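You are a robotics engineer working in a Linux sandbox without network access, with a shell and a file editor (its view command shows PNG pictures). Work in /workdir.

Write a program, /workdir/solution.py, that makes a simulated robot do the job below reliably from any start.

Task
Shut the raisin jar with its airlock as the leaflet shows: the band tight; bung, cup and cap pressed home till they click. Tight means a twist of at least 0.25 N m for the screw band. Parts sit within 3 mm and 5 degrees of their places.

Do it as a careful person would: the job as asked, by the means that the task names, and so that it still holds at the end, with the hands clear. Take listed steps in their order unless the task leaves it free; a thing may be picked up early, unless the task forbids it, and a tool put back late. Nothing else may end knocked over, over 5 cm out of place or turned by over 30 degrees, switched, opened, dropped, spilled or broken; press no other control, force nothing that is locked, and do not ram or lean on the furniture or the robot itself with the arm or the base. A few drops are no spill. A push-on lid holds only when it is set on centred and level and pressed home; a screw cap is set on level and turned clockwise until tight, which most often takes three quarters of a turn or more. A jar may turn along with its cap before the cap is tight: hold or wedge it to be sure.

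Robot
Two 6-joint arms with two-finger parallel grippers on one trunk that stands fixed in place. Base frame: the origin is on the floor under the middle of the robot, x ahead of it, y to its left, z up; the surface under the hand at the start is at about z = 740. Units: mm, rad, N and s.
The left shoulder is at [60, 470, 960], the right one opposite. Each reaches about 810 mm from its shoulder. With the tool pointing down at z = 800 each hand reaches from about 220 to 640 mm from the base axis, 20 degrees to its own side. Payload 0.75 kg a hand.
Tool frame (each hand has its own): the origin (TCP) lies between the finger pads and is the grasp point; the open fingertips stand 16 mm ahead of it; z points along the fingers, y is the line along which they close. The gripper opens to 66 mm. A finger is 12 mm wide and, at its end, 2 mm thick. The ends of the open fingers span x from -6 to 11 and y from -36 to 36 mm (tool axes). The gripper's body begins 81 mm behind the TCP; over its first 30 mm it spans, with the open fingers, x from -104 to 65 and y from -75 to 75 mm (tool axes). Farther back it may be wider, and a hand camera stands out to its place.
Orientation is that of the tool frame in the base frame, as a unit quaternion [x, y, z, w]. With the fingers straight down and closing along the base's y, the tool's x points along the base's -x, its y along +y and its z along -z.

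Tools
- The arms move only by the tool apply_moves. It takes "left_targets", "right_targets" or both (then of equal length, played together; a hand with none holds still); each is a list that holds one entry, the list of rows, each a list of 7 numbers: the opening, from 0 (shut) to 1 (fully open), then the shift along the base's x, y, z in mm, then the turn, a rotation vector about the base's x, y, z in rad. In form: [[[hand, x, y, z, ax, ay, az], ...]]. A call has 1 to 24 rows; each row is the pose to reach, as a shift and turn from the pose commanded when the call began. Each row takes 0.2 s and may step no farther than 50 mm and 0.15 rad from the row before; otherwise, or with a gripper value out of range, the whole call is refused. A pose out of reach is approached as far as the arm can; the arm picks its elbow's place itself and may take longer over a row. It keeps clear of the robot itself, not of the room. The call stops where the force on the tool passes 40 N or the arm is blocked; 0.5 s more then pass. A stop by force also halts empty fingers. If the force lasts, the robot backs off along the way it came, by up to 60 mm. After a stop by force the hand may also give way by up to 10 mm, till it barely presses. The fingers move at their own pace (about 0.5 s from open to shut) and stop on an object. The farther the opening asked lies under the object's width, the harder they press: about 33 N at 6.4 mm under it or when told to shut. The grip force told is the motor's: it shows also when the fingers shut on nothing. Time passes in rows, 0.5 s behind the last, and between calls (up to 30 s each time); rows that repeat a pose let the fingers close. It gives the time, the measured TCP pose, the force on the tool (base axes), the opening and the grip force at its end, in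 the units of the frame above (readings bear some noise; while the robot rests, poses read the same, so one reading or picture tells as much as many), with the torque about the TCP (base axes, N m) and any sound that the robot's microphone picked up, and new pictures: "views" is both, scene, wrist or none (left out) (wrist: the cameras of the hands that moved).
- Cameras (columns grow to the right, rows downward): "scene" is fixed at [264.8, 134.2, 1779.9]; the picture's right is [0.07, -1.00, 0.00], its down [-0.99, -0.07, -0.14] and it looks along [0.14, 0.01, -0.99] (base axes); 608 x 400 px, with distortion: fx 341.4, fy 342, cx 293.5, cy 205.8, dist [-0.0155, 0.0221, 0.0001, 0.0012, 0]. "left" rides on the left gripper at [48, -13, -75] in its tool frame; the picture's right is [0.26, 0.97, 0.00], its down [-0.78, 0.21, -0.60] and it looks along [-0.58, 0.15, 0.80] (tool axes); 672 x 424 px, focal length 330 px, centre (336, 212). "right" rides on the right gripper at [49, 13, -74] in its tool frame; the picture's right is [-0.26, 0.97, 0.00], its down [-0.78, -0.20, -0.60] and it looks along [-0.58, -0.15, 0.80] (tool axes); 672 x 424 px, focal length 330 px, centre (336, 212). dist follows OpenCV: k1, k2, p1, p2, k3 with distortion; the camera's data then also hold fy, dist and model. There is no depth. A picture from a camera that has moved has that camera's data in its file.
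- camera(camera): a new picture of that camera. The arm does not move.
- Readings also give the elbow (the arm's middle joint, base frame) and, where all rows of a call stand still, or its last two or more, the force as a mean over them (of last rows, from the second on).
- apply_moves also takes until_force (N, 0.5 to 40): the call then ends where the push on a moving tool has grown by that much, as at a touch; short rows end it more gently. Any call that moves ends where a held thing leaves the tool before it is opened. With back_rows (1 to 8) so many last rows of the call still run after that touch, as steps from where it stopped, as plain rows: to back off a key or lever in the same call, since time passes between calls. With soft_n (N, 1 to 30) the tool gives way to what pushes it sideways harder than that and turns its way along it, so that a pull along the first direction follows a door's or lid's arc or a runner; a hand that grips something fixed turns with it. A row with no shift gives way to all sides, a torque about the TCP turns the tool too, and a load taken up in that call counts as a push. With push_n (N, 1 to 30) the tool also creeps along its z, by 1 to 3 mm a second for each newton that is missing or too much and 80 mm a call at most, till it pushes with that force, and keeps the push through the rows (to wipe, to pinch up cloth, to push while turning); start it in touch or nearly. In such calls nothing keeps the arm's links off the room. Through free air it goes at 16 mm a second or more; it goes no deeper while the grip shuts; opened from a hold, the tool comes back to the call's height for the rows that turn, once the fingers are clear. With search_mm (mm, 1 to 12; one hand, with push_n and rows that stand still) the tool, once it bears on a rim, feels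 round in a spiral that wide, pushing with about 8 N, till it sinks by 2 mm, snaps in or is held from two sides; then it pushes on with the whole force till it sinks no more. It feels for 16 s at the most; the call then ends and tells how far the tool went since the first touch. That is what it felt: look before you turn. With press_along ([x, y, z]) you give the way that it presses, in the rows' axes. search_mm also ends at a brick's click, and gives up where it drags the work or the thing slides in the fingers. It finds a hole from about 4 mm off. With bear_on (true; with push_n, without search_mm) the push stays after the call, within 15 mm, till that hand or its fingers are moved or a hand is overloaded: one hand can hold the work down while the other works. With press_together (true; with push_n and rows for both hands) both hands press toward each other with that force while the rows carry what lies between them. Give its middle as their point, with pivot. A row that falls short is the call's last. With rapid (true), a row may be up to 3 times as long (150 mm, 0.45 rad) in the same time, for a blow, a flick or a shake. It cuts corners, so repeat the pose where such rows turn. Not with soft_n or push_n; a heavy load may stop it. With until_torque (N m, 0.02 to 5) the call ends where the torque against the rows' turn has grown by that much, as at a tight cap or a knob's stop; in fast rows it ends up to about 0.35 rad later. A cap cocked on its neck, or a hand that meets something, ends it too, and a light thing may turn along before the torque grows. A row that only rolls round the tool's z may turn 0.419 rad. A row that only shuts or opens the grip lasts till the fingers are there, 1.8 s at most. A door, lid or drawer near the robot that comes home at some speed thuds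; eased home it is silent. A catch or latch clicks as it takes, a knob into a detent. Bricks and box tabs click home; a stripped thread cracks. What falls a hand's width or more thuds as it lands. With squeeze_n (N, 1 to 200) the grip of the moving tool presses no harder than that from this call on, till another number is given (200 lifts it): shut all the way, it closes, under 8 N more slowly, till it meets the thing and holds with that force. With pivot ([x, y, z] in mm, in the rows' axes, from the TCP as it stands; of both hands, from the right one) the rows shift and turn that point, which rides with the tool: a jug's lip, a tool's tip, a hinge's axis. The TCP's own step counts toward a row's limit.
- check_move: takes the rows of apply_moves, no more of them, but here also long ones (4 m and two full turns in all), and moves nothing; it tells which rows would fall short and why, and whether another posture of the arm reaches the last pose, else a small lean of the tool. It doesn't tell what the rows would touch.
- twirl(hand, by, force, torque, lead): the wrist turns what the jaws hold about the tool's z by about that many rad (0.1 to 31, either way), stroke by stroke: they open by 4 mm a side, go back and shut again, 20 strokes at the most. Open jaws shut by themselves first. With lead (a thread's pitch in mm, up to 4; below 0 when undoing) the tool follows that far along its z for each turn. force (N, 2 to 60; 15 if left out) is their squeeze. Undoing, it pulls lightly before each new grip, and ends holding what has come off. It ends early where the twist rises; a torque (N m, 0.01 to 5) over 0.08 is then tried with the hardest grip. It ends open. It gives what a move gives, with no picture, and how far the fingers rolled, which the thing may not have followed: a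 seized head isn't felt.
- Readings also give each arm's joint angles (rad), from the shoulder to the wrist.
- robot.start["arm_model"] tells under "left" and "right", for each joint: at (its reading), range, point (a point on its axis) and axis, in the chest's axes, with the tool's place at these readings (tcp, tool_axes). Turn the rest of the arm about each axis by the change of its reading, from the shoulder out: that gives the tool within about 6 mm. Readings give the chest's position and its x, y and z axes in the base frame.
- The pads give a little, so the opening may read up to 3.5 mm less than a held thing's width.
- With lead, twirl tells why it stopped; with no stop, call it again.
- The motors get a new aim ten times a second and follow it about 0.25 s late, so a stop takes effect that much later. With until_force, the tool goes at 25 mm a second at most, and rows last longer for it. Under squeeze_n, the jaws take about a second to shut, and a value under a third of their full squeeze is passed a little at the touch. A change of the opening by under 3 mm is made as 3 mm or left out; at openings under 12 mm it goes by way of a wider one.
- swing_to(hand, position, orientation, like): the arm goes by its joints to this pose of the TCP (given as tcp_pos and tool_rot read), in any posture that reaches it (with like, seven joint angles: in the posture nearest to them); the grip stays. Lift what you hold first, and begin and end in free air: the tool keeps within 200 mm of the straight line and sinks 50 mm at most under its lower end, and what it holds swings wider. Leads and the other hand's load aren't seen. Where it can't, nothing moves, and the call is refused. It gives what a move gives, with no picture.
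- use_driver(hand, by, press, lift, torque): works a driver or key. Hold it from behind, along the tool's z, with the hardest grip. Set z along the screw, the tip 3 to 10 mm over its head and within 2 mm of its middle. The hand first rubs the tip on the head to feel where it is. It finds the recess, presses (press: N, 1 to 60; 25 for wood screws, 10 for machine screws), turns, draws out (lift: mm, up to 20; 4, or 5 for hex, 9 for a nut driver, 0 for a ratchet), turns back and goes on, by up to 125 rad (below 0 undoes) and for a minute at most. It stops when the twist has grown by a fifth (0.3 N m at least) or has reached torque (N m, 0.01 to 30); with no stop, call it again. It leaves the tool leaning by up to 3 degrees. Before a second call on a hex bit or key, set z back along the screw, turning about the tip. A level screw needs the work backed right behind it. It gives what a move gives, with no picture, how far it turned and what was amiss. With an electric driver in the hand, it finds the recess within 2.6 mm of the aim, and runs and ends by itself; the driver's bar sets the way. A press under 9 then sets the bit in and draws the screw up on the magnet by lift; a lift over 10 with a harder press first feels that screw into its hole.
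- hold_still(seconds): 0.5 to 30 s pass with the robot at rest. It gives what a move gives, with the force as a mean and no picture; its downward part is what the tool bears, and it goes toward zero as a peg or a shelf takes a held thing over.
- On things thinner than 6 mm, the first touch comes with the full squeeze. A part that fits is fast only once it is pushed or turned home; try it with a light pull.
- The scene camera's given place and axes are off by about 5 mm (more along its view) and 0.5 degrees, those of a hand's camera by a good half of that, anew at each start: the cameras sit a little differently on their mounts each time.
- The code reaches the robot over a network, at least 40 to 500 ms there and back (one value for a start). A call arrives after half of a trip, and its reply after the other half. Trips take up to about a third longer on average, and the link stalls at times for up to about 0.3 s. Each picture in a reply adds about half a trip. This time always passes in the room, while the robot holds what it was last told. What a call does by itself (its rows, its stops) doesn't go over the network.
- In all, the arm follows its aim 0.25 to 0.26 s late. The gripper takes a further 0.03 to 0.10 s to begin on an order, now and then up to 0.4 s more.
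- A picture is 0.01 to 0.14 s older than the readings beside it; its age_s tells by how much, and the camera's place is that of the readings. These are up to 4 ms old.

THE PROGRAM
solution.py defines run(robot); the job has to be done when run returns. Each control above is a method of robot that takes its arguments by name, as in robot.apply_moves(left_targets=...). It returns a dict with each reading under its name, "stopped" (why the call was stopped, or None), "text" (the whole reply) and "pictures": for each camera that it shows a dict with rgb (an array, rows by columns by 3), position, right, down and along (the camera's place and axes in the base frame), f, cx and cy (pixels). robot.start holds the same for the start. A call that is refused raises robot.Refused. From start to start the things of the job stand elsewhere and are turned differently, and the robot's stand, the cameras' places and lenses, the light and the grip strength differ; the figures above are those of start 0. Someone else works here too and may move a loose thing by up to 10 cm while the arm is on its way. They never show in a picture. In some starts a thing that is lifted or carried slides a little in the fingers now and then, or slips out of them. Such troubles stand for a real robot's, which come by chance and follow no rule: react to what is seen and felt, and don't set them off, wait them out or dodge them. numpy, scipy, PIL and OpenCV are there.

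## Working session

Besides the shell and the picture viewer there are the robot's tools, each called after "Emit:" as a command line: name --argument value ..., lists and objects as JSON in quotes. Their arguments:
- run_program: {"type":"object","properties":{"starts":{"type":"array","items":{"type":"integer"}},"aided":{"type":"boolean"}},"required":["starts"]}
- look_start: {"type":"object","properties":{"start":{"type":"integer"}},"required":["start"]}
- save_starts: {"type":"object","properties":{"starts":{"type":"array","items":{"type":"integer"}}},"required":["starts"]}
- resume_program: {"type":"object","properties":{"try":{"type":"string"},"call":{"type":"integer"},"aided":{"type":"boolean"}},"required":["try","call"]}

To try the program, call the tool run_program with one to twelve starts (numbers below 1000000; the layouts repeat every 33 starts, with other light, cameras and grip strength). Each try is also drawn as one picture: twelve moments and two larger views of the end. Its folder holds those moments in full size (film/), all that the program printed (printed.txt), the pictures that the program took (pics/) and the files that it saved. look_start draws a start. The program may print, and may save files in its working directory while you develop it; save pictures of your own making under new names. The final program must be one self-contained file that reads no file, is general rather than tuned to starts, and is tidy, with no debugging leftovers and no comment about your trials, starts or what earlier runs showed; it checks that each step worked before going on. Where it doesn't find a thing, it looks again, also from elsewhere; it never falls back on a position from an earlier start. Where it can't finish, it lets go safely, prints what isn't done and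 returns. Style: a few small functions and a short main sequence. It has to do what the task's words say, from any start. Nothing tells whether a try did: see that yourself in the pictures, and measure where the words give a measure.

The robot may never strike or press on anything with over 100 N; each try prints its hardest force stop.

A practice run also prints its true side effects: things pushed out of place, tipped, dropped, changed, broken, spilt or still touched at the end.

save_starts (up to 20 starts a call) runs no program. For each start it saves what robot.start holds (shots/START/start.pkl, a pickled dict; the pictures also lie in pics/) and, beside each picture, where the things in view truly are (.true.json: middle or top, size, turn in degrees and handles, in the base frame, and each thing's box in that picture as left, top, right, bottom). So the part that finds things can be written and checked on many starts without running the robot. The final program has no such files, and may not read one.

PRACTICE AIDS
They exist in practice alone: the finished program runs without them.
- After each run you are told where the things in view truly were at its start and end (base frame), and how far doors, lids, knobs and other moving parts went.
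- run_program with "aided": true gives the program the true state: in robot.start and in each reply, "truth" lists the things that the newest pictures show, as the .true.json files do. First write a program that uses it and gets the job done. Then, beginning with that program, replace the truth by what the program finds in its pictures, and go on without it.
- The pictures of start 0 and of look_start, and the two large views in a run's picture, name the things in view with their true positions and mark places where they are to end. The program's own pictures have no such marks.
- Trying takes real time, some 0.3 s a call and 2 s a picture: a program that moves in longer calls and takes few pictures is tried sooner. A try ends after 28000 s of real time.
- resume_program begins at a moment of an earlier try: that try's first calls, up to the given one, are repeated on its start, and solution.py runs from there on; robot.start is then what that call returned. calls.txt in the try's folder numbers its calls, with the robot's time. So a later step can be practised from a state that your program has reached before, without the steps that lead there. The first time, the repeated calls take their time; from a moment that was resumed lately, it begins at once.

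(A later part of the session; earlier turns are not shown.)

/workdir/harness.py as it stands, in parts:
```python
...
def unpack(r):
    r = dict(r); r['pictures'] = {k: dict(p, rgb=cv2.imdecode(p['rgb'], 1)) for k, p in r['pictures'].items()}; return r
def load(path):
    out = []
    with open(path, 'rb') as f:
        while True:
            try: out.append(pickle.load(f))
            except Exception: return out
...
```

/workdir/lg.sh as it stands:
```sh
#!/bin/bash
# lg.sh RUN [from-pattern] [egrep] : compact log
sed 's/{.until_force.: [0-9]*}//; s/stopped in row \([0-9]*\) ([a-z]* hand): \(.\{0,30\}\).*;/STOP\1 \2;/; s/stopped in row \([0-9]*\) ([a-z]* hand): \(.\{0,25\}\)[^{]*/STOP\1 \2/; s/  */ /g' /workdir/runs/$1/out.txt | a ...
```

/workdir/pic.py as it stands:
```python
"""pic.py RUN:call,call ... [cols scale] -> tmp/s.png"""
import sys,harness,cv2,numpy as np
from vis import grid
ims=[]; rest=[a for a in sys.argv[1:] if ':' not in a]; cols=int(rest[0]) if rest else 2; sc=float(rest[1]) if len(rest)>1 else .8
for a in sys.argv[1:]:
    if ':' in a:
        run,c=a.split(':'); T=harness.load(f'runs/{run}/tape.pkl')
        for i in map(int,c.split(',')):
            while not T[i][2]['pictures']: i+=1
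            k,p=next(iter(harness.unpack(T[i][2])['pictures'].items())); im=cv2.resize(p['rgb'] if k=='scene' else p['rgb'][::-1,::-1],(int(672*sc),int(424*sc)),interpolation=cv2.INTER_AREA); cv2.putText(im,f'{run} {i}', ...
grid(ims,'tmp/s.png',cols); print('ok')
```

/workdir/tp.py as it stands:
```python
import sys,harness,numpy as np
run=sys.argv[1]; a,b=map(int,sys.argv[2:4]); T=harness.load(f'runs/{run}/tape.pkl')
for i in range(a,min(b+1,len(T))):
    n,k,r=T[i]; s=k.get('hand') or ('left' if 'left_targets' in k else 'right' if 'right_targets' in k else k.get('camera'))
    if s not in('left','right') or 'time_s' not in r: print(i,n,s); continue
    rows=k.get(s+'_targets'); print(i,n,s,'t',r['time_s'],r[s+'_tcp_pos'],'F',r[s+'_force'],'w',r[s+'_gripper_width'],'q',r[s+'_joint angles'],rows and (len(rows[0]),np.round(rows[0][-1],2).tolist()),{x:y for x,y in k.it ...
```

View /workdir/tmp/s.png

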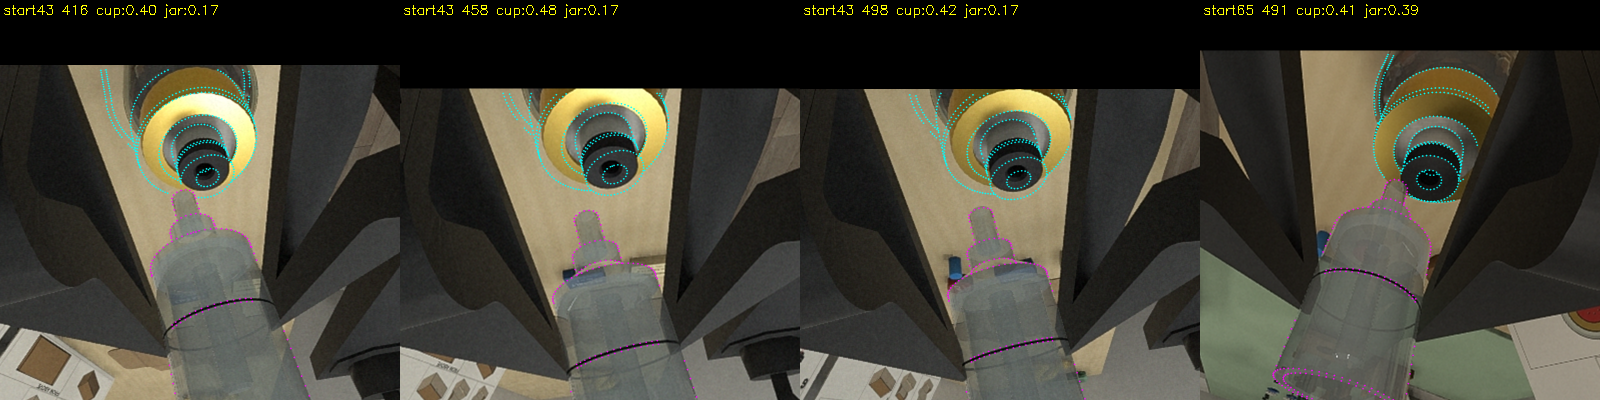

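```bash
cd /workdir && W=230 ./lg.sh 030_start61 "PICK bell" "PICK|SETBACK|survey|held|SET_|LET_GO|LOOK_A|ADV lower" | head -16; python pic.py 030_start61:505,508 2 1; W=200 ./lg.sh 030_start62 "PICK cup" "PICK|SETBACK|ADV|held|survey" | head -32
```

```text
[474] PICK bell 24 left q [-0.57, 1.3, 0.68, 0.09, 0.37, -0.12] tilt 45 yz 0 skew 0
[485] held [19.9 0. 29.9] [-40. 0. -41.] 18.8
[494] ADV lower by [ -0.5 -1.5 -50. ] left 20.7 at [340.3 0.8 773.4]
[494] LET_GO
[500] survey jar:0.31(20) bell:0.15(18) cap:0.51(18) block:0.59(20) <jar 382,-130 z740-858 yaw151 tilt0> <bung 383,-130 z867-886 yaw-127 tilt0> <cup 383,-130 z871-947 yaw-158 tilt0>
[500] LOOK_AROUND bell
[516] SETBACK the bell is not on the table
[517] survey jar:0.30(20) cap:0.52(19) block:0.62(20) <jar 382,-130 z740-858 yaw151 tilt0> <cup 383,-130 z871-947 yaw-158 tilt0> <bell 347,-12 z740-770 yaw59 tilt0>
[522] SETBACK the bell is not to be seen on the jar
[525] survey jar:0.31(16) cap:0.53(19) block:0.64(20) <jar 382,-130 z740-858 yaw151 tilt0> <cup 383,-130 z871-947 yaw-158 tilt0> <bell 347,-12 z740-770 yaw59 tilt0>
[530] SETBACK the bell is not to be seen on the jar
[533] survey jar:0.32(16) bell:0.15(18) cap:0.52(18) block:0.60(20) <jar 382,-130 z740-858 yaw151 tilt0> <bung 383,-130 z867-886 yaw-127 tilt0> <cup 383,-130 z871-947 yaw-158 tilt0>
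[533] LOOK_AROUND bell
[549] SETBACK the bell is not on the table
[550] survey jar:0.31(16) cap:0.51(19) block:0.59(20) <jar 382,-130 z740-858 yaw151 tilt0> <cup 383,-130 z871-947 yaw-158 tilt0> <bell 347,-12 z740-770 yaw59 tilt0>
[555] SETBACK the bell is not to be seen on the jar
ok
[30] PICK cup 13 left q [-1.02, 1.28, 0.69, 0.43, 0.65, 0.63] tilt 35 yz 32 skew -0
[44] ADV reach_for by [ 13.1 -7.2 -22.7] left 0.0 at [459.1 -69. 763.8]
[46] held [-9.8 0. 13. ] [56.7 -0. -8.2] 14.0
[58] ADV lower by [ -0. -0. -50.] left 18.8 at [415.6 217.1 762.9]
[63] survey jar:0.47(7) weight:0.90(7) seal:0.60(6) disc:0.92(4) band:0.59(2) bung:0.90(7) cup:2.00(13) bell:0.85(8) cap:0.83(4) block:0.83(4) <jar 573,-29 z740-858 yaw174 tilt0>
[63] PICK jar 111 right q [0.7, 1.08, 0.71, 0.06, 0.79, -0.11] tilt 32 yz 0 skew 0
[71] ADV reach_for by [ -1. -1.4 -10.1] left 0.0 at [568.5 -23.8 867.7]
[73] held [ 65.2 0. 107.8] [-31. 0. -48.2] 53.2
[86] ADV lower by [ 1.2 -0.5 -50. ] left 32.9 at [341.6 -55.9 869.9]
[92] survey jar:0.53(9) weight:0.94(7) seal:0.55(6) disc:0.92(4) band:0.57(2) bung:0.88(7) cup:2.00(13) bell:0.85(8) cap:0.79(7) block:0.86(4) <jar 354,-63 z740-858 yaw172 tilt0>
[93] survey jar:0.52(9) weight:0.94(7) seal:0.55(6) disc:0.92(4) band:0.58(2) bung:0.88(7) cup:2.00(13) bell:0.85(8) cap:0.80(3) block:0.86(4) <jar 354,-63 z740-858 yaw172 tilt0>
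[93] PICK weight 16 left q [-0.68, 1.01, 1.16, -0.08, 0.56, 0.16] tilt 24 yz 0 skew 0
[105] ADV reach_for by [ 1.1 -0.2 -13.3] left 0.0 at [514.6 102.2 768.8]
[107] held [ 9.6 0. 29.2] [-22.5 -0. -52.7] 14.6
[133] ADV insert by [ 1.1 0.5 -42.4] left 9.8 at [354.2 -62.5 862.3]
[140] survey jar:0.81(4) seal:0.55(6) disc:0.92(4) band:0.58(2) bung:0.87(7) cup:2.00(14) bell:0.82(8) cap:0.80(4) block:0.85(4) <jar 354,-63 z740-858 yaw172 tilt0> <weight 355,-64 z832-855 yaw147 til
[150] survey jar:0.81(4) seal:0.54(6) disc:0.92(4) band:0.58(2) bung:0.86(7) cup:2.00(13) bell:0.84(8) cap:0.79(3) block:0.85(4) <jar 354,-63 z740-858 yaw172 tilt0> <weight 355,-64 z832-855 yaw147 til
[150] PICK seal 4.5 left q [-0.9, 0.93, 1.34, 0.06, 0.6, -0.16] tilt 16 yz 0 skew 0
[159] ADV reach_for by [ 0.5 -0.4 -13.3] left 0.0 at [392.3 66.7 757.6]
[161] held [ 1.9 -22.5 18.8] [-14.2 0. -55.5] 7.6
[185] ADV insert by [ -0.2 1.9 -20.3] left 8.3 at [374. -51.5 869.3]
[192] survey jar:0.73(4) disc:0.91(4) band:0.57(2) bung:0.86(7) cup:2.00(13) bell:0.83(8) cap:0.80(3) block:0.87(4) <jar 354,-63 z740-858 yaw173 tilt0> <weight 355,-65 z832-855 yaw148 tilt0> <seal 355
[204] ADV reach_for by [ -0.7 -0.4 -25.7] left 0.0 at [354.6 -57.2 864.7]
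[220] survey jar:0.75(4) disc:0.92(4) band:0.58(2) bung:0.84(7) cup:2.00(14) bell:0.84(8) cap:0.81(4) block:0.87(4) <jar 354,-63 z740-858 yaw173 tilt0> <weight 356,-64 z832-855 yaw148 tilt0> <seal 355
[220] PICK disc 15 right q [0.54, 1.02, 1.09, -0.0, 1.04, 0.02] tilt 0 yz 0 skew 0
[229] ADV reach_for by [ 0.2 -0.1 -13.2] left 0.0 at [ 506. -194.2 767.1]
[231] held [ 0.2 0. 27.4] [ 2. 0. -57.3] 25.0
[246] ADV insert by [ 1. 0.6 -20. ] left 5.5 at [354.3 -56.2 881.7]
[253] survey jar:0.90(6) band:0.59(2) bung:0.87(7) cup:2.00(14) bell:0.85(8) cap:0.80(4) block:0.87(4) <jar 354,-63 z740-858 yaw173 tilt0> <seal 354,-64 z852-861 yaw-4 tilt0> <disc 354,-64 z855-876 ya
[265] ADV reach_for by [ -0.3 0.4 -25.2] left 0.0 at [353.4 -56.8 863.6]
[281] survey jar:0.91(5) band:0.59(2) bung:0.84(7) cup:2.00(13) bell:0.84(8) cap:0.79(4) block:0.86(4) <jar 354,-64 z740-858 yaw173 tilt0> <seal 354,-64 z852-861 yaw-3 tilt0> <disc 353,-64 z855-876 ya
[281] PICK band 10 right q [0.75, 0.69, 1.77, -0.0, 0.69, 0.23] tilt 0 yz 0 skew 0
```

```bash
cd /workdir && W=200 ./lg.sh 030_start64 "PICK cup" "PICK|SETBACK|ADV|held|survey" | cut -c1-150 | head -48
```

```text
[486] PICK cup 13 right q [0.57, 1.37, 0.58, 0.25, 0.46, 1.23] tilt 43 yz 39 skew -0
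[501] ADV reach_for by [ 13.2 12.3 -16.7] left 0.0 at [653.1 -49.6 768.5]
[502] SETBACK the cup is no longer there
[506] survey jar:0.80(10) cup:0.66(20) bell:0.62(13) cap:0.88(11) block:0.55(15) <jar 481,294 z740-858 yaw64 tilt0> <band 481,294 z846-867 yaw28 tilt0
[506] PICK cup 13 right q [0.59, 1.38, 0.55, 0.21, 0.48, -1.6] tilt 43 yz -38 skew -15
[524] ADV reach_for by [ 10.3 12. -23.7] left 8.9 at [642.3 -45.8 764. ]
[526] ADV reach_for by [ 3.2 3.7 -4.4] left 7.2 at [640.7 -45. 763.9]
[526] SETBACK the fingers met something by the cup
[530] survey jar:0.83(10) cup:0.65(23) bell:0.58(13) cap:0.91(11) block:0.57(13) <jar 481,294 z740-858 yaw64 tilt0> <band 481,294 z846-867 yaw28 tilt0
[530] PICK cup 13 right q [0.53, 1.39, 0.63, 0.97, 0.36, -2.37] tilt 54 yz -43 skew -15
[545] ADV reach_for by [ 11.2 15.8 -14.6] left 9.1 at [646.8 -45.3 762.2]
[548] ADV reach_for by [ 4.2 5.9 -2.5] left 5.5 at [644.8 -44.9 762.1]
[548] SETBACK the fingers met something by the cup
[552] survey jar:0.79(10) cup:0.64(19) bell:0.60(13) cap:0.90(11) block:0.55(11) <jar 481,294 z740-858 yaw64 tilt0> <band 481,294 z846-867 yaw28 tilt0
[552] PICK cup 13 right q [0.54, 1.39, 0.64, 0.98, 0.35, -2.38] tilt 54 yz -43 skew -15
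[563] ADV reach_for by [ 13.3 16.6 -14.7] left 7.8 at [645.2 -44.6 761.2]
[566] ADV reach_for by [ 4. 5. -1.4] left 4.5 at [643.5 -44.6 760.5]
[566] SETBACK the fingers met something by the cup
[570] survey jar:0.82(10) cup:0.64(20) bell:0.61(13) cap:0.88(11) block:0.51(14) <jar 481,294 z740-858 yaw64 tilt0> <band 481,294 z846-867 yaw28 tilt0
[570] PICK block 13 right q [0.64, 1.2, 0.78, 0.09, 0.75, -0.2] tilt 24 yz 0 skew 0
[578] ADV reach_for by [ -0.6 -0.3 -12.4] left 0.0 at [577.5 -70.8 766.8]
[580] held [ 9.6 0. 26.3] [-24.1 0. -52. ] 45.9
[582] follow/shift t974.3 [572.2 -70.6 784.7] aim [572.2 -70.6 784.7] F [6.0, 5.8, -1.3] T [-0.09, 0.1, -0.08] w18.3 q5 -0.18 STOP1 the held thing lef
[582] SETBACK STOP1 the held thing left the t
[589] survey jar:0.82(10) cup:0.64(23) bell:0.60(13) cap:0.89(9) block:0.55(12) <jar 481,294 z740-858 yaw64 tilt0> <band 481,294 z846-867 yaw28 tilt0>
[589] PICK block 13 right q [0.64, 1.18, 0.83, 0.09, 0.72, -0.2] tilt 24 yz 0 skew 0
[597] ADV reach_for by [ 0.2 1.1 -10.4] left 0.0 at [569.4 -73.4 765. ]
[599] held [ 7.2 0. 25.8] [-23. 0. -52.5] 45.6
[609] ADV lower by [ 0.8 -1.4 -50. ] left 26.8 at [569. -33.7 762.7]
[615] survey jar:0.81(10) cup:0.63(23) bell:0.61(13) cap:0.87(9) block:0.58(13) <jar 481,294 z740-858 yaw64 tilt0> <band 481,294 z846-867 yaw28 tilt0>
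[615] PICK cup 13 right q [0.68, 1.4, 0.62, -0.84, 0.32, -0.79] tilt 53 yz -45 skew -0
[628] ADV reach_for by [ 18.6 7. -15.6] left 7.7 at [646.3 -35.7 762. ]
[631] ADV reach_for by [ 5.6 2.2 -1.7] left 3.9 at [646.2 -36.2 762. ]
[631] SETBACK the fingers met something by the cup
[635] survey jar:0.81(10) cup:0.63(19) bell:0.59(13) cap:0.90(11) block:0.58(11) <jar 481,294 z740-858 yaw64 tilt0> <band 481,294 z846-867 yaw28 tilt0
[635] PICK cup 13 right q [0.54, 1.4, 0.6, 0.84, 0.39, -2.5] tilt 52 yz -45 skew -0
[651] ADV reach_for by [ 11.7 17.2 -15.8] left 9.4 at [645.4 -46.4 758.5]
[654] ADV reach_for by [ 4.2 6.3 -2.7] left 5.3 at [644.1 -44.6 758.4]
[654] SETBACK the fingers met something by the cup
[658] survey jar:0.79(10) cup:0.64(22) bell:0.59(13) cap:0.92(9) block:0.55(11) <jar 481,294 z740-858 yaw64 tilt0> <band 481,294 z846-867 yaw28 tilt0>
[658] PICK cup 13 right q [0.68, 1.38, 0.64, -0.87, 0.32, -0.75] tilt 53 yz -45 skew -0
[671] ADV reach_for by [ 19.2 10. -15.8] left 5.5 at [645.6 -36.2 761.9]
[673] ADV reach_for by [ 3.9 2.1 -0.3] left 0.0 at [648.9 -33.5 766.2]
[676] SETBACK the fingers missed the cup
```

View /workdir/tmp/s.png

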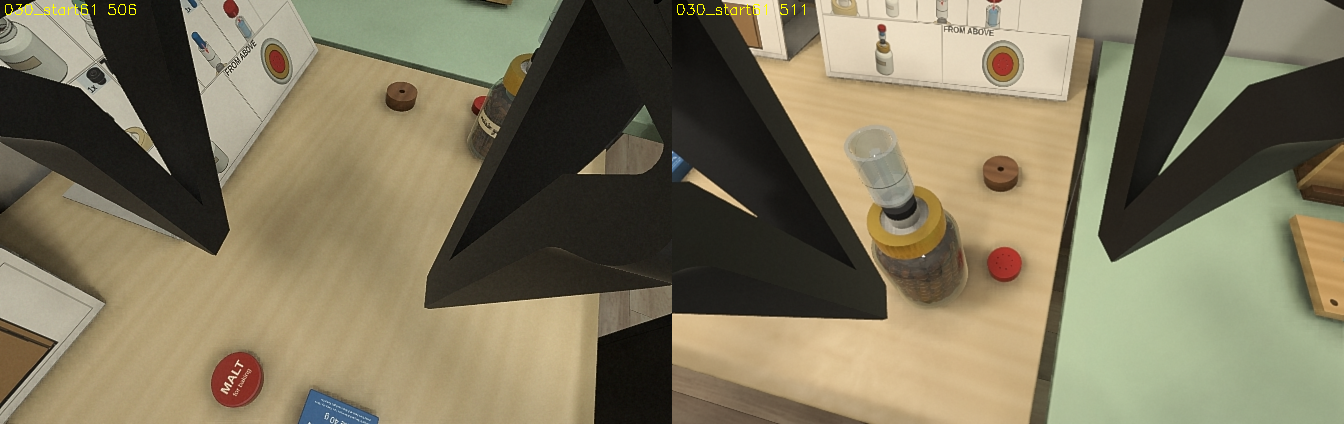

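```bash
cd /workdir && W=200 ./lg.sh 030_start62 "\[49[0-9]\] PICK cup" "PICK|SETBACK|ADV|held" | cut -c1-130 | head -40; W=200 ./lg.sh 030_start64 "PICK cup" "fit cup r(4|1.5)" | head -12;  grep -n "END" runs/030_start64/out.txt
```

```text
[493] fit cup r4 [643.2 -31.3 753.4] d [-1.7 1.7 -0.1] ax [0.72, -0.7, 0.02] q0.33 <cup 673,-64 z740-772 yaw135 tilt90>
[496] fit cup r4 [641.9 -30.9 754.5] d [-1.3 0.4 1.1] ax [0.72, -0.7, 0.02] q0.34 <cup 673,-64 z740-772 yaw135 tilt90>
[502] fit cup r1.5 [641.9 -30.6 754.7] d [0.1 0.2 0.2] ax [0.72, -0.7, 0.02] q0.11 <cup 678,-61 z735-777 yaw43 tilt90>
[514] fit cup r4 [649.7 -29.1 752.5] d [ 1.7 0.5 -0.5] ax [0.7, -0.71, 0.03] q0.34 <cup 677,-61 z736-776 yaw44 tilt90>
[517] fit cup r4 [649.7 -28.9 752.4] d [-0. 0.2 -0.2] ax [0.7, -0.71, 0.03] q0.34 <cup 677,-61 z736-776 yaw44 tilt90>
[520] fit cup r4 [650.2 -29. 752.2] d [ 0.5 -0.1 -0.1] ax [0.7, -0.71, 0.03] q0.36 <cup 677,-61 z736-776 yaw44 tilt90>
[538] fit cup r4 [652.8 -22.8 751.3] d [ 1.8 -0.7 0.8] ax [0.71, -0.7, 0.03] q0.40 <cup 684,-55 z733-779 yaw44 tilt90>
[541] fit cup r4 [652.9 -22.8 751.3] d [ 0.1 0. -0. ] ax [0.71, -0.7, 0.03] q0.43 <cup 684,-55 z733-779 yaw44 tilt90>
[559] fit cup r4 [652.7 -23. 751.3] d [ 1.7 -0.8 0.7] ax [0.71, -0.7, 0.02] q0.39 <cup 684,-56 z733-779 yaw44 tilt90>
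[623] fit cup r4 [657.3 -20.3 756.4] d [ 0.8 -0.9 1. ] ax [0.7, -0.71, 0.03] q0.27 <cup 685,-55 z734-779 yaw44 tilt90>
[643] fit cup r4 [653.9 -23.5 751.6] d [1.7 0.8 0.5] ax [0.69, -0.72, 0.03] q0.41 <cup 684,-56 z733-779 yaw43 tilt90>
[646] fit cup r4 [654.1 -23.3 751. ] d [ 0.2 0.3 -0.6] ax [0.69, -0.72, 0.03] q0.42 <cup 684,-56 z733-779 yaw43 tilt90>
561:[679] END <weight 481,292 z832-855 yaw17 tilt0> <seal 500,298 z852-862 yaw-71 tilt0> <disc 481,294 z855-876 yaw-95 tilt0> <band 481,294 z846-867 yaw28 tilt0> <bung 481,294 z867-886 yaw-144 tilt0> <bell 489,-121 z740-770 yaw-60 tilt0> <cap 430,26 z740-752 yaw111 tilt0> <block 571,-31 z740-760 yaw-90 tilt0> <cup 687,-56 z734-779 yaw31 tilt90> <jar 481,294 z740-858 yaw64 tilt0>
```

```bash
cd /workdir && python - <<'E'
import harness,cv2,numpy as np
T=harness.load('runs/030_start61/tape.pkl'); p=harness.unpack(T[500][2])['pictures']['scene']; im=p['rgb']
cv2.imwrite('tmp/a.png',cv2.resize(im[40:260,170:500,::-1],None,fx=3,fy=3,interpolation=cv2.INTER_CUBIC))
E
python pic.py 030_start64:496,502,520,646 2 .8; W=200 ./lg.sh 030_start62 "PICK cup 48" "PICK|SETBACK|ADV|held" | cut -c1-130 | head -36
```

```text
ok
[500] PICK cup 48 left q [-0.67, 0.72, 1.7, 0.0, 0.72, -0.09] tilt 0 yz 0 skew -0
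[511] ADV reach_for by [ -1.4 -0. -26.7] left 7.8 at [374.7 230.2 772.3]
[514] ADV reach_for by [-0.3 -0. -4.8] left 4.5 at [375.6 229.7 772.3]
[514] SETBACK the fingers met something by the cup
[517] PICK cup 48 left q [-0.68, 0.72, 1.69, 0.0, 0.73, -0.1] tilt 0 yz 0 skew -0
[531] ADV reach_for by [ 0.3 -0.3 -27.3] left 7.4 at [375.5 229.3 772.3]
[534] ADV reach_for by [ 0.1 -0.1 -4.4] left 4.1 at [376.2 229. 772.3]
[534] SETBACK the fingers met something by the cup
[537] PICK cup 48 left q [-0.72, 0.63, 2.21, -0.23, -0.39, 0.11] tilt 39 yz 0 skew -0
[552] ADV reach_for by [ 15.2 -5.9 -20.3] left 5.6 at [372.2 228.6 773.4]
[555] ADV reach_for by [ 3.3 -1.3 -1.4] left 3.2 at [373.3 228.1 773.1]
[555] SETBACK the fingers met something by the cup
[558] PICK cup 48 left q [-0.66, 0.97, 1.28, -0.03, 1.31, -0.07] tilt 24 yz 0 skew -0
[568] ADV reach_for by [ -9.8 3.8 -22.4] left 10.4 at [381. 226.4 771.8]
[570] ADV reach_for by [-4.1 1.6 -6.4] left 7.5 at [380.2 227. 772.2]
[570] SETBACK the fingers met something by the cup
[573] PICK cup 48 left q [-0.68, 0.72, 1.69, 0.0, 0.73, -0.1] tilt 0 yz 0 skew -0
[587] ADV reach_for by [ 0.1 -1. -25.7] left 7.5 at [374.3 228.4 772.1]
[590] ADV reach_for by [ 0.1 -0.3 -4.5] left 4.6 at [374.9 227.8 772.4]
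[590] SETBACK the fingers met something by the cup
[593] PICK cup 48 left q [-0.72, 0.63, 2.21, -0.23, -0.39, 0.11] tilt 39 yz 0 skew -0
[612] ADV reach_for by [ 15.6 -5.3 -19.3] left 4.8 at [372.3 226.5 773.4]
[615] ADV reach_for by [ 3. -1. -0.6] left 2.9 at [373. 226.2 773.4]
[615] SETBACK the fingers met something by the cup
[618] PICK cup 48 left q [-0.64, 0.62, 1.94, -0.19, 0.31, -0.17] tilt 16 yz -8 skew 15
[629] ADV reach_for by [ 5.8 -2.8 -25. ] left 9.5 at [372.8 230.1 775.4]
[632] ADV reach_for by [ 2.2 -1.1 -6.2] left 5.5 at [374.7 228.7 775.4]
[632] SETBACK the fingers met something by the cup
[635] PICK cup 48 left q [-0.74, 0.63, 1.92, 0.34, 0.35, -0.19] tilt 16 yz 8 skew -15
[647] ADV reach_for by [ 6.9 0.1 -25.7] left 2.4 at [372.7 226.8 768.4]
[649] held [-40.8 0. 26. ] [ 55.1 -0. -15.8] 30.8
[666] ADV insert by [ 0.9 0.3 -28.9] left 7.8 at [343.6 -66.2 920.1]
[685] ADV reach_for by [-1. -0.4 -6.4] left 0.0 at [349.2 -70.2 965.8]
[690] ADV lower by [ 0.9 0.2 -14. ] left 5.9 at [349.3 -69.5 957.5]
[698] PICK bell 24 left q [-0.87, 1.11, 0.97, 0.46, 1.42, -2.33] tilt 32 yz 0 skew 0
[707] ADV reach_for by [ 0.1 0.5 -11.9] left 0.0 at [431.3 171. 779. ]
```

View /workdir/tmp/a.png

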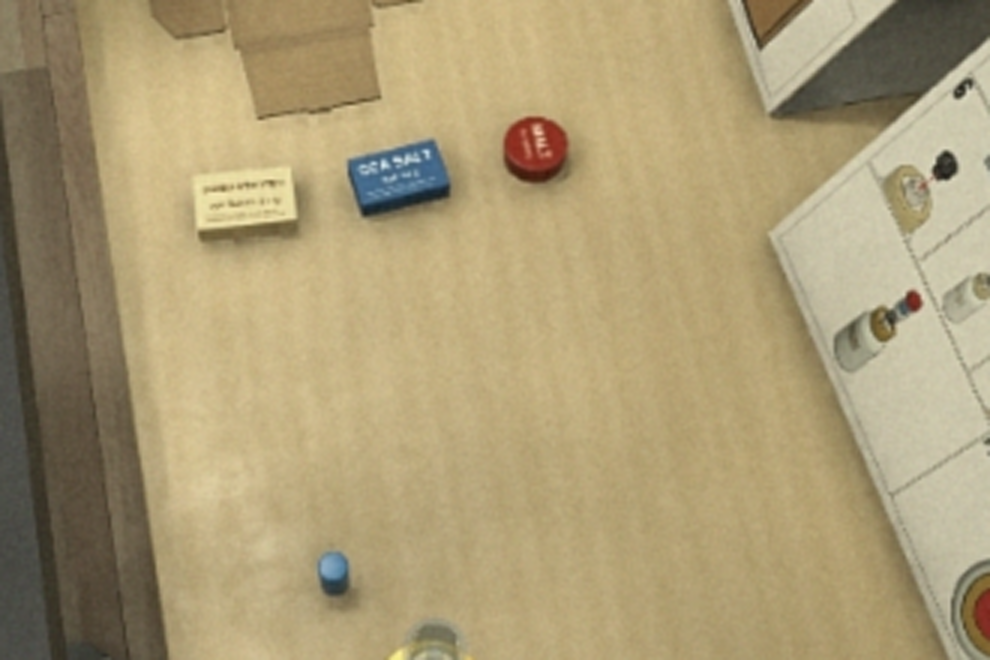

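View /workdir/tmp/s.png

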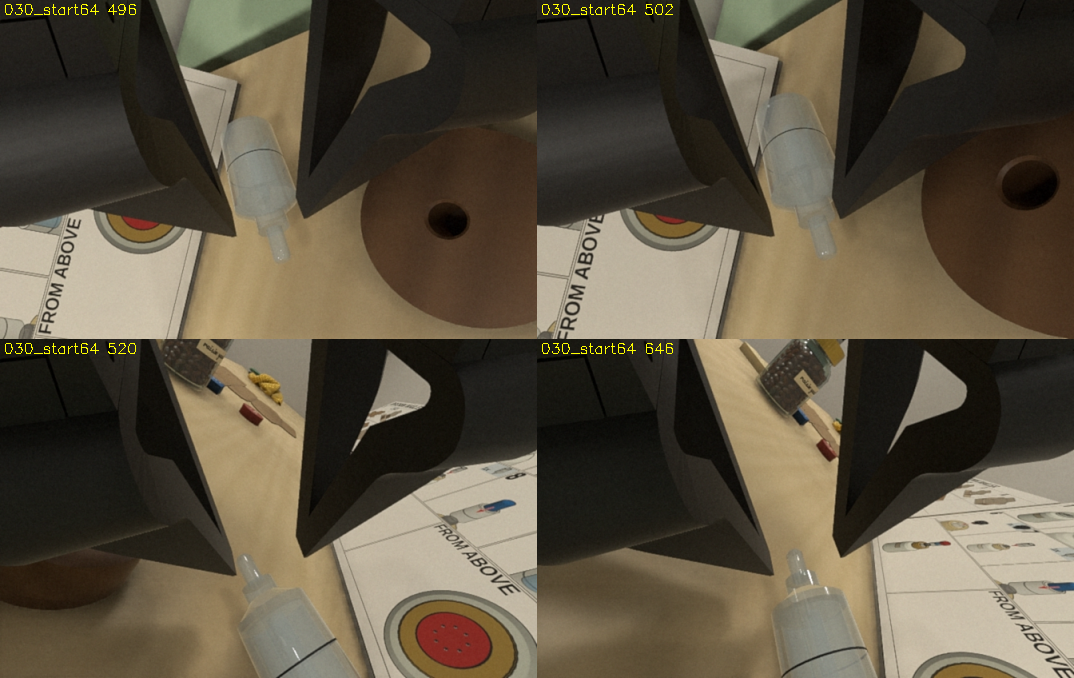

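```bash
cd /workdir && python pic.py 030_start62:504,507,648,499 2 .8; W=200 ./lg.sh 030_start62 "PICK cup 48" "fit cup r(4|1.5)|settle" | cut -c1-150 | head -8; python tp.py 030_start62 507 514
```

```text
ok
[503] settle err [ 1.1 -1.1 1.9] 0.6deg
[505] settle err [0.9 0.2 0.9] 0.2deg
[506] fit cup r4 [416.7 213. 754.7] d [-0.1 -0.2 0. ] ax [-0.94, 0.35, 0.01] q0.44 <cup 381,227 z737-774 yaw-109 tilt90>
[520] settle err [-0.8 -0.5 -1.1] 0.2deg
[523] settle err [-1.4 -0.2 -1.3] 0.3deg
[524] fit cup r4 [416.8 213.1 754.8] d [-0. 0.3 -0. ] ax [-0.94, 0.35, 0.01] q0.46 <cup 381,227 z737-774 yaw-109 tilt90>
[525] settle err [-0. -0.1 1.9] 0.2deg
[526] fit cup r4 [416.8 213.3 755. ] d [-0.1 0.2 0.2] ax [-0.94, 0.35, 0.01] q0.44 <cup 381,227 z737-774 yaw-109 tilt90>
507 apply_moves left t 943.0 [374.7, 229.9, 783.2] F [1.7, -1.3, 2.7] w 54.2 q [0.651, 0.476, 0.0, 1.899, 0.002, 0.778, 0.291] (3, [0.82, -0.38, -0.0, -7.49, 0.0, 0.0, 0.0]) {}  
508 apply_moves left t 944.4 [374.1, 230.4, 775.0] F [0.5, -1.1, 2.2] w 54.2 q [0.651, 0.494, 0.0, 1.906, 0.002, 0.754, 0.291] (3, [0.82, -0.4, -0.39, -7.76, 0.0, 0.0, 0.0]) {}  
509 apply_moves left t 945.9 [373.8, 230.8, 772.2] F [-2.6, 3.1, 15.2] w 54.4 q [0.651, 0.501, 0.0, 1.906, 0.0, 0.749, 0.291] (3, [0.82, -0.33, -0.64, -8.21, 0.0, 0.0, 0.0]) {}  
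510 apply_moves left t 947.0 [374.3, 230.5, 772.0] F [-5.5, 4.5, 20.0] w 54.4 q [0.651, 0.501, 0.0, 1.906, 0.0, 0.745, 0.291] (1, [0.82, 0.02, -0.84, -2.82, 0.0, 0.0, 0.0]) {}  
511 apply_moves left t 948.0 [374.7, 230.2, 772.3] F [-3.3, 3.8, 9.4] w 54.2 q [0.651, 0.501, 0.0, 1.904, 0.0, 0.747, 0.291] (1, [0.82, 0.32, 0.0, 6.32, 0.0, 0.0, 0.0]) {}  
512 apply_moves left t 949.2 [375.0, 230.0, 772.1] F [-6.8, 5.6, 16.7] w 54.4 q [0.651, 0.503, 0.0, 1.902, 0.0, 0.747, 0.291] (2, [0.82, -0.35, -0.03, -4.78, 0.0, 0.0, 0.0]) {}  
513 apply_moves left t 950.3 [375.3, 229.9, 772.0] F [-7.6, 6.4, 21.2] w 54.4 q [0.651, 0.504, 0.0, 1.902, -0.002, 0.745, 0.291] (1, [0.82, -0.37, 0.08, -2.87, 0.0, 0.0, 0.0]) {}  
514 apply_moves left t 951.3 [375.6, 229.7, 772.3] F [-1.2, 1.0, 11.0] w 54.4 q [0.651, 0.503, 0.0, 1.902, -0.002, 0.745, 0.291] (1, [0.82, 0.47, 0.04, 6.4, 0.0, 0.0, 0.0]) {}  
```

View /workdir/tmp/s.png

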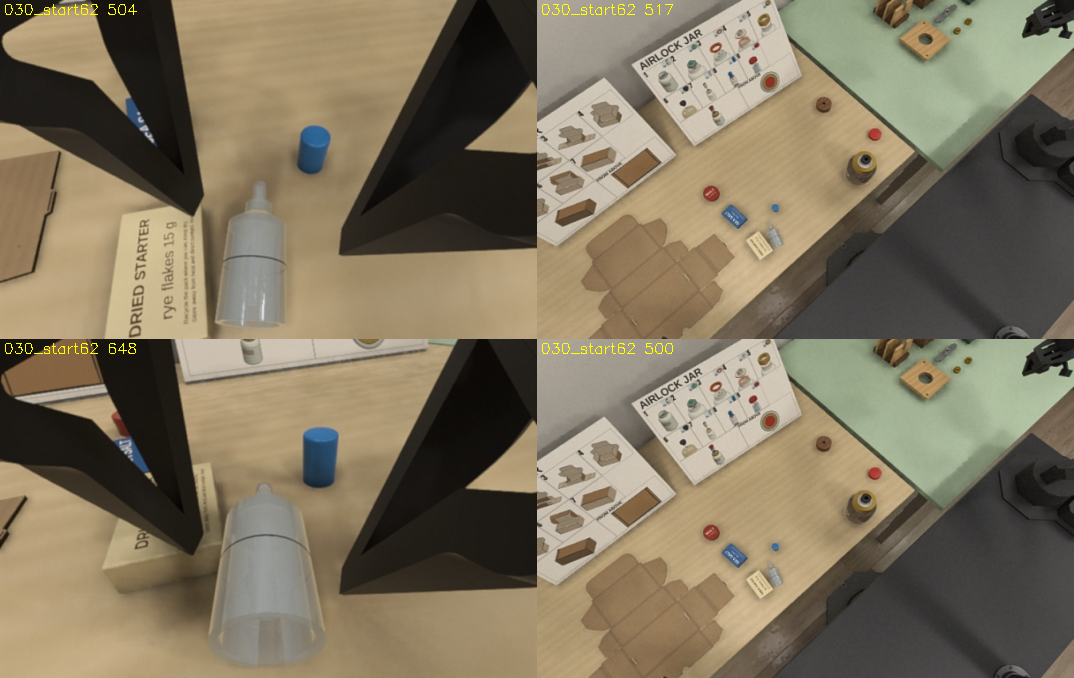

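```bash
cd /workdir && python tp.py 030_start64 497 501 | cut -c1-140;  python tp.py 030_start64 521 526 | cut -c1-140; python tp.py 030_start64 648 654 | cut -c1-140; grep -m1 survey runs/030_start64/out.txt; python - <<'E'
import harness,pickle,json,glob
T=harness.load('runs/030_start64/tape.pkl')
for t in T[0][2]['truth']: print(t['name'],t['centre'],t['yaw'])
print(T[0][2]['arm_model']['right'])
E
cat t13.py | head -30; cat dry.sh
```

```text
497 apply_moves right t 815.6 [635.3, -59.6, 771.6] F [-9.3, -4.5, 6.0] w 25.8 q [0.579, 1.087, 0.0, 1.007, 0.712, 0.216, 0.702] (3, [0.39, 
498 apply_moves right t 816.9 [642.1, -56.1, 770.2] F [-9.6, -6.7, 7.2] w 25.8 q [0.579, 1.121, 0.0, 0.942, 0.623, 0.237, 0.796] (3, [0.39, 
499 apply_moves right t 818.1 [647.7, -53.0, 769.6] F [-9.5, -7.1, 8.9] w 25.5 q [0.579, 1.148, 0.0, 0.89, 0.572, 0.248, 0.85] (2, [0.39, 2.
500 apply_moves right t 819.1 [651.2, -51.2, 768.8] F [-9.0, -6.8, 10.1] w 25.5 q [0.581, 1.168, 0.0, 0.855, 0.545, 0.255, 0.881] (2, [0.39,
501 apply_moves right t 820.2 [653.1, -49.6, 768.5] F [-9.8, -7.6, 11.4] w 25.2 q [0.581, 1.178, 0.0, 0.838, 0.532, 0.257, 0.895] (2, [0.39,
521 apply_moves right t 860.6 [640.6, -52.1, 774.1] F [-13.7, -11.4, 4.0] w 26.1 q [0.595, 1.168, 0.0, 0.75, 0.222, 0.496, -1.663] (3, [0.39
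522 apply_moves right t 862.1 [645.1, -46.4, 767.4] F [-14.3, -11.0, 3.8] w 26.1 q [0.599, 1.227, 0.0, 0.653, 0.204, 0.534, -1.641] (4, [0.3
523 apply_moves right t 863.0 [645.2, -46.3, 767.5] F [-14.3, -10.0, 4.6] w 26.1 q [0.599, 1.227, 0.0, 0.653, 0.204, 0.534, -1.641] (3, [0.3
524 apply_moves right t 863.9 [642.3, -45.8, 764.0] F [15.7, 11.7, -3.1] w 26.1 q [0.6, 1.222, 0.0, 0.674, 0.208, 0.518, -1.641] (1, [0.39, 
525 apply_moves right t 865.0 [644.7, -44.4, 767.8] F [-15.1, -10.6, 3.3] w 26.1 q [0.6, 1.232, 0.0, 0.639, 0.199, 0.541, -1.635] (2, [0.39,
526 apply_moves right t 865.9 [640.7, -45.0, 763.9] F [15.3, 11.1, -2.7] w 26.1 q [0.602, 1.216, 0.0, 0.684, 0.209, 0.515, -1.641] (1, [0.39
648 apply_moves right t 1095.5 [648.8, -47.6, 765.5] F [-12.1, -7.1, 5.2] w 25.8 q [0.545, 1.213, 0.0, 0.764, 0.77, 0.414, -2.464] (3, [0.39
649 apply_moves right t 1096.7 [649.4, -45.0, 764.0] F [-12.6, -7.5, 5.0] w 25.8 q [0.548, 1.227, 0.0, 0.74, 0.75, 0.419, -2.443] (3, [0.39,
650 apply_moves right t 1097.6 [649.5, -45.0, 764.0] F [-12.3, -6.7, 4.8] w 25.8 q [0.548, 1.227, 0.0, 0.74, 0.747, 0.419, -2.438] (1, [0.39
651 apply_moves right t 1098.5 [645.4, -46.4, 758.5] F [14.0, 7.3, -5.9] w 25.5 q [0.55, 1.22, 0.0, 0.771, 0.78, 0.407, -2.471] (1, [0.39, -
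652 apply_moves right t 1099.8 [650.0, -42.5, 767.0] F [-12.5, -6.9, 5.4] w 25.8 q [0.552, 1.229, 0.0, 0.726, 0.73, 0.424, -2.419] (3, [0.39
653 apply_moves right t 1100.7 [649.9, -42.3, 767.1] F [-12.3, -7.2, 4.9] w 25.8 q [0.552, 1.229, 0.0, 0.726, 0.728, 0.424, -2.419] (2, [0.3
654 apply_moves right t 1101.6 [644.1, -44.6, 758.4] F [14.3, 7.4, -6.4] w 25.5 q [0.553, 1.22, 0.0, 0.773, 0.782, 0.405, -2.471] (1, [0.39,
[5] survey jar:0.46(11) weight:0.83(12) seal:0.78(15) disc:0.93(11) band:0.73(11) bung:0.63(13) cup:0.63(23) bell:0.58(13) cap:0.91(9) block:0.56(12) <jar 601,272 z740-858 yaw153 tilt0>
raisin jar [601.0, 272.0, 799.0] 153.0
stoneware weight [542.0, 47.0, 752.0] 125.0
jar seal [665.0, 144.0, 745.0] -81.0
lid disc [435.0, 190.0, 750.0] -55.0
airlock bell [489.0, -121.0, 755.0] -60.0
screw band [426.0, -82.0, 750.0] -90.0
bored bung [540.0, 126.0, 749.0] -136.0
airlock cup [673.0, -64.0, 756.0] 135.0
vent cap [430.0, 26.0, 746.0] 111.0
airlock block [590.0, -70.0, 750.0] -90.0
dried starter pack [385.0, 375.0, 748.0] -4.0
{'at': [0.96639, 0.56409, 0.0, 0.98, 0.00105, 1.62246, 0.95749], 'range': [[-3.05433, 3.05433], [-1.81514, 1.22173], [0.0, 0.0], [0.03491, 3.10669], [-3.05433, 3.05433], [-1.8326, 2.19911], [-3.05433, 3.05433]], 'point': [[60.0, -470.0, -48.1], [60.0, -470.0, 0.0], [60.0, -470.0, 0.0], [179.8, -296.6, 221.7], [293.4, -132.1, 227.0], [350.2, -49.8, 229.7], [348.6, -51.9, 124.9]], 'axis': [[0.0, 0.0, 1.0], [-0.8228, 0.5683, 0.0], [0.0, 0.0, 0.0], [-0.8228, 0.5683, 0.0], [0.5681, 0.8225, 0.0266], [-0.8228, 0.5683, 0.001], [-0.015, -0.02, -0.9997]], 'slides': [False, False, False, False, False, False, False], 'tcp': [347.3, -53.8, 30.0], 'tool_axes': [[-0.9999, -0.008, 0.0144], [-0.0083, 0.9998, -0.0199], [-0.0142, -0.02, -0.9997]]}
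from lib import *
import json,glob
from vis import NAME
def layout(s):
    T={}
    for f in glob.glob(f'shots/{s}/pics/*.true.json'):
        t=json.load(open(f))
        for x in (t if isinstance(t,list) else t.get('things',t)): T[x['name']]=x
    for n,d in (('malt tin',(-5,-450)),('salt pack',(95,-445)),('dried starter pack',(205,-445))):
        if n in T: T.setdefault('airlock block',dict(centre=[T[n]['centre'][0]+d[0],T[n]['centre'][1]+d[1],750],yaw=0,guess=1))
    return {n:T.get(m) for n,m in NAME.items()}
if __name__=='__main__':
  for s in range(33):
    L=layout(s); c=L['cup']
    if not c: print(s,'?'); continue
    p=np.array(c['centre']); print(s,p[:2],'yaw',c['yaw'],[(sd[0],int(distance(sd,p)),int((c['yaw']-np.degrees(bearing(sd,p))+180)%360-180)) for sd in SHOULDER], 'jar',L['jar'] and L['jar']['centre'][:2], 'far:',[f"{n}{int(min(distance(sd,np.array(t['centre'])) for sd in SHOULDER))}" for n,t in L.items() if t and n not in('cup','block') and min(distance(sd,np.array(t['centre'])) for sd in SHOULDER)>640])
(timeout 550 python3 dry.py $(seq 0 2 32) > tmp/d0.txt 2>&1 & timeout 550 python3 dry.py $(seq 1 2 32) > tmp/d1.txt 2>&1; wait); sort -n tmp/d0.txt tmp/d1.txt | sed -E 's/weight/w/g; s/ ASIDE/!/g; s/ MOVED/!/g; s/ [a-z]*:[lr](0|8|16)( |$)/\2/g; s/ [a-z]*:[lr](0|8|16)( |$)/\2/g; s/ [a-z]*:[lr](0|8|16)( |$)/\2/g; s/r-?0s/s/g; s/s-?0//g'
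```

```bash
cd /workdir && python tp.py 030_start64 488 502 | cut -c1-200; sed -n '/^\[486\] PICK/,/^\[502\]/p' runs/030_start64/out.txt | grep -v "r15" | cut -c1-170
```

```text
488 apply_moves right t 800.1 [604.1, -80.5, 869.2] F [-10.6, -6.9, 1.2] w 26.1 q [0.592, 0.808, 0.0, 1.115, 0.199, 0.517, 1.283] (24, [0.39, 312.03, 480.98, -155.0, 0.79, -0.16, -0.4]) {}  
489 apply_moves right t 801.3 [606.1, -80.0, 808.8] F [0.1, 0.7, 2.0] w 26.1 q [0.59, 0.911, 0.0, 1.143, 0.279, 0.377, 1.201] (2, [0.39, -0.0, -0.0, -67.9, -0.0, 0.0, -0.0]) {}  
490 apply_moves right t 803.2 [611.5, -79.3, 800.7] F [-2.6, -3.1, 1.7] w 26.1 q [0.586, 0.939, 0.0, 1.122, 0.305, 0.356, 1.175] (6, [0.39, 0.84, 4.68, -6.73, 0.01, -0.01, 0.0]) {}  
491 camera right
492 apply_moves right t 809.5 [634.5, -64.3, 778.1] F [0.8, 0.0, 3.2] w 26.1 q [0.572, 1.059, 0.0, 1.044, 0.791, 0.211, 0.628] (7, [0.39, 23.42, 15.23, -21.58, 0.07, -0.14, 0.06]) {}  
493 camera right
494 apply_moves right t 811.9 [634.2, -61.3, 780.0] F [2.9, 1.2, 2.6] w 26.1 q [0.578, 1.061, 0.0, 1.037, 0.777, 0.209, 0.639] (6, [0.39, -1.18, 2.12, 0.84, -0.0, -0.0, 0.0]) {}  
495 apply_moves right t 813.9 [632.9, -60.5, 780.3] F [2.1, 1.3, 3.0] w 26.1 q [0.579, 1.058, 0.0, 1.04, 0.759, 0.211, 0.654] (6, [0.39, -0.4, -0.34, -0.43, 0.0, 0.0, -0.0]) {}  
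496 camera right
497 apply_moves right t 815.6 [635.3, -59.6, 771.6] F [-9.3, -4.5, 6.0] w 25.8 q [0.579, 1.087, 0.0, 1.007, 0.712, 0.216, 0.702] (3, [0.39, 4.03, 3.77, -5.08, 0.0, 0.0, 0.0]) {}  
498 apply_moves right t 816.9 [642.1, -56.1, 770.2] F [-9.6, -6.7, 7.2] w 25.8 q [0.579, 1.121, 0.0, 0.942, 0.623, 0.237, 0.796] (3, [0.39, 4.97, 5.2, -2.84, 0.0, 0.0, 0.0]) {}  
499 apply_moves right t 818.1 [647.7, -53.0, 769.6] F [-9.5, -7.1, 8.9] w 25.5 q [0.579, 1.148, 0.0, 0.89, 0.572, 0.248, 0.85] (2, [0.39, 2.82, 4.62, -3.72, 0.0, 0.0, 0.0]) {}  
500 apply_moves right t 819.1 [651.2, -51.2, 768.8] F [-9.0, -6.8, 10.1] w 25.5 q [0.581, 1.168, 0.0, 0.855, 0.545, 0.255, 0.881] (2, [0.39, 0.61, 3.62, -4.16, 0.0, 0.0, 0.0]) {}  
501 apply_moves right t 820.2 [653.1, -49.6, 768.5] F [-9.8, -7.6, 11.4] w 25.2 q [0.581, 1.178, 0.0, 0.838, 0.532, 0.257, 0.895] (2, [0.39, -1.45, 2.43, -3.37, 0.0, 0.0, 0.0]) {}  
502 camera right
[486] PICK cup 13 right q [0.57, 1.37, 0.58, 0.25, 0.46, 1.23] tilt 43 yz 39 skew -0
[490]   settle err [-0.5 -0.3 -1.4] 0.4deg
[492]   settle err [-0.6 -0.5 -1.1] 0.4deg
[493]   fit cup r4 [643.2 -31.3 753.4] d [-1.7  1.7 -0.1] ax [0.72, -0.7, 0.02] q0.33 <cup 673,-64 z740-772 yaw135 tilt90>
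[495]   settle err [-0.5  1.6  1.3] 0.2deg
[496]   fit cup r4 [641.9 -30.9 754.5] d [-1.3  0.4  1.1] ax [0.72, -0.7, 0.02] q0.34 <cup 673,-64 z740-772 yaw135 tilt90>
[501]   ADV reach_for by [ 13.2  12.3 -16.7] left 0.0 at [653.1 -49.6 768.5]
[502]   fit cup r1.5 [641.9 -30.6 754.7] d [0.1 0.2 0.2] ax [0.72, -0.7, 0.02] q0.11 <cup 678,-61 z735-777 yaw43 tilt90>
```

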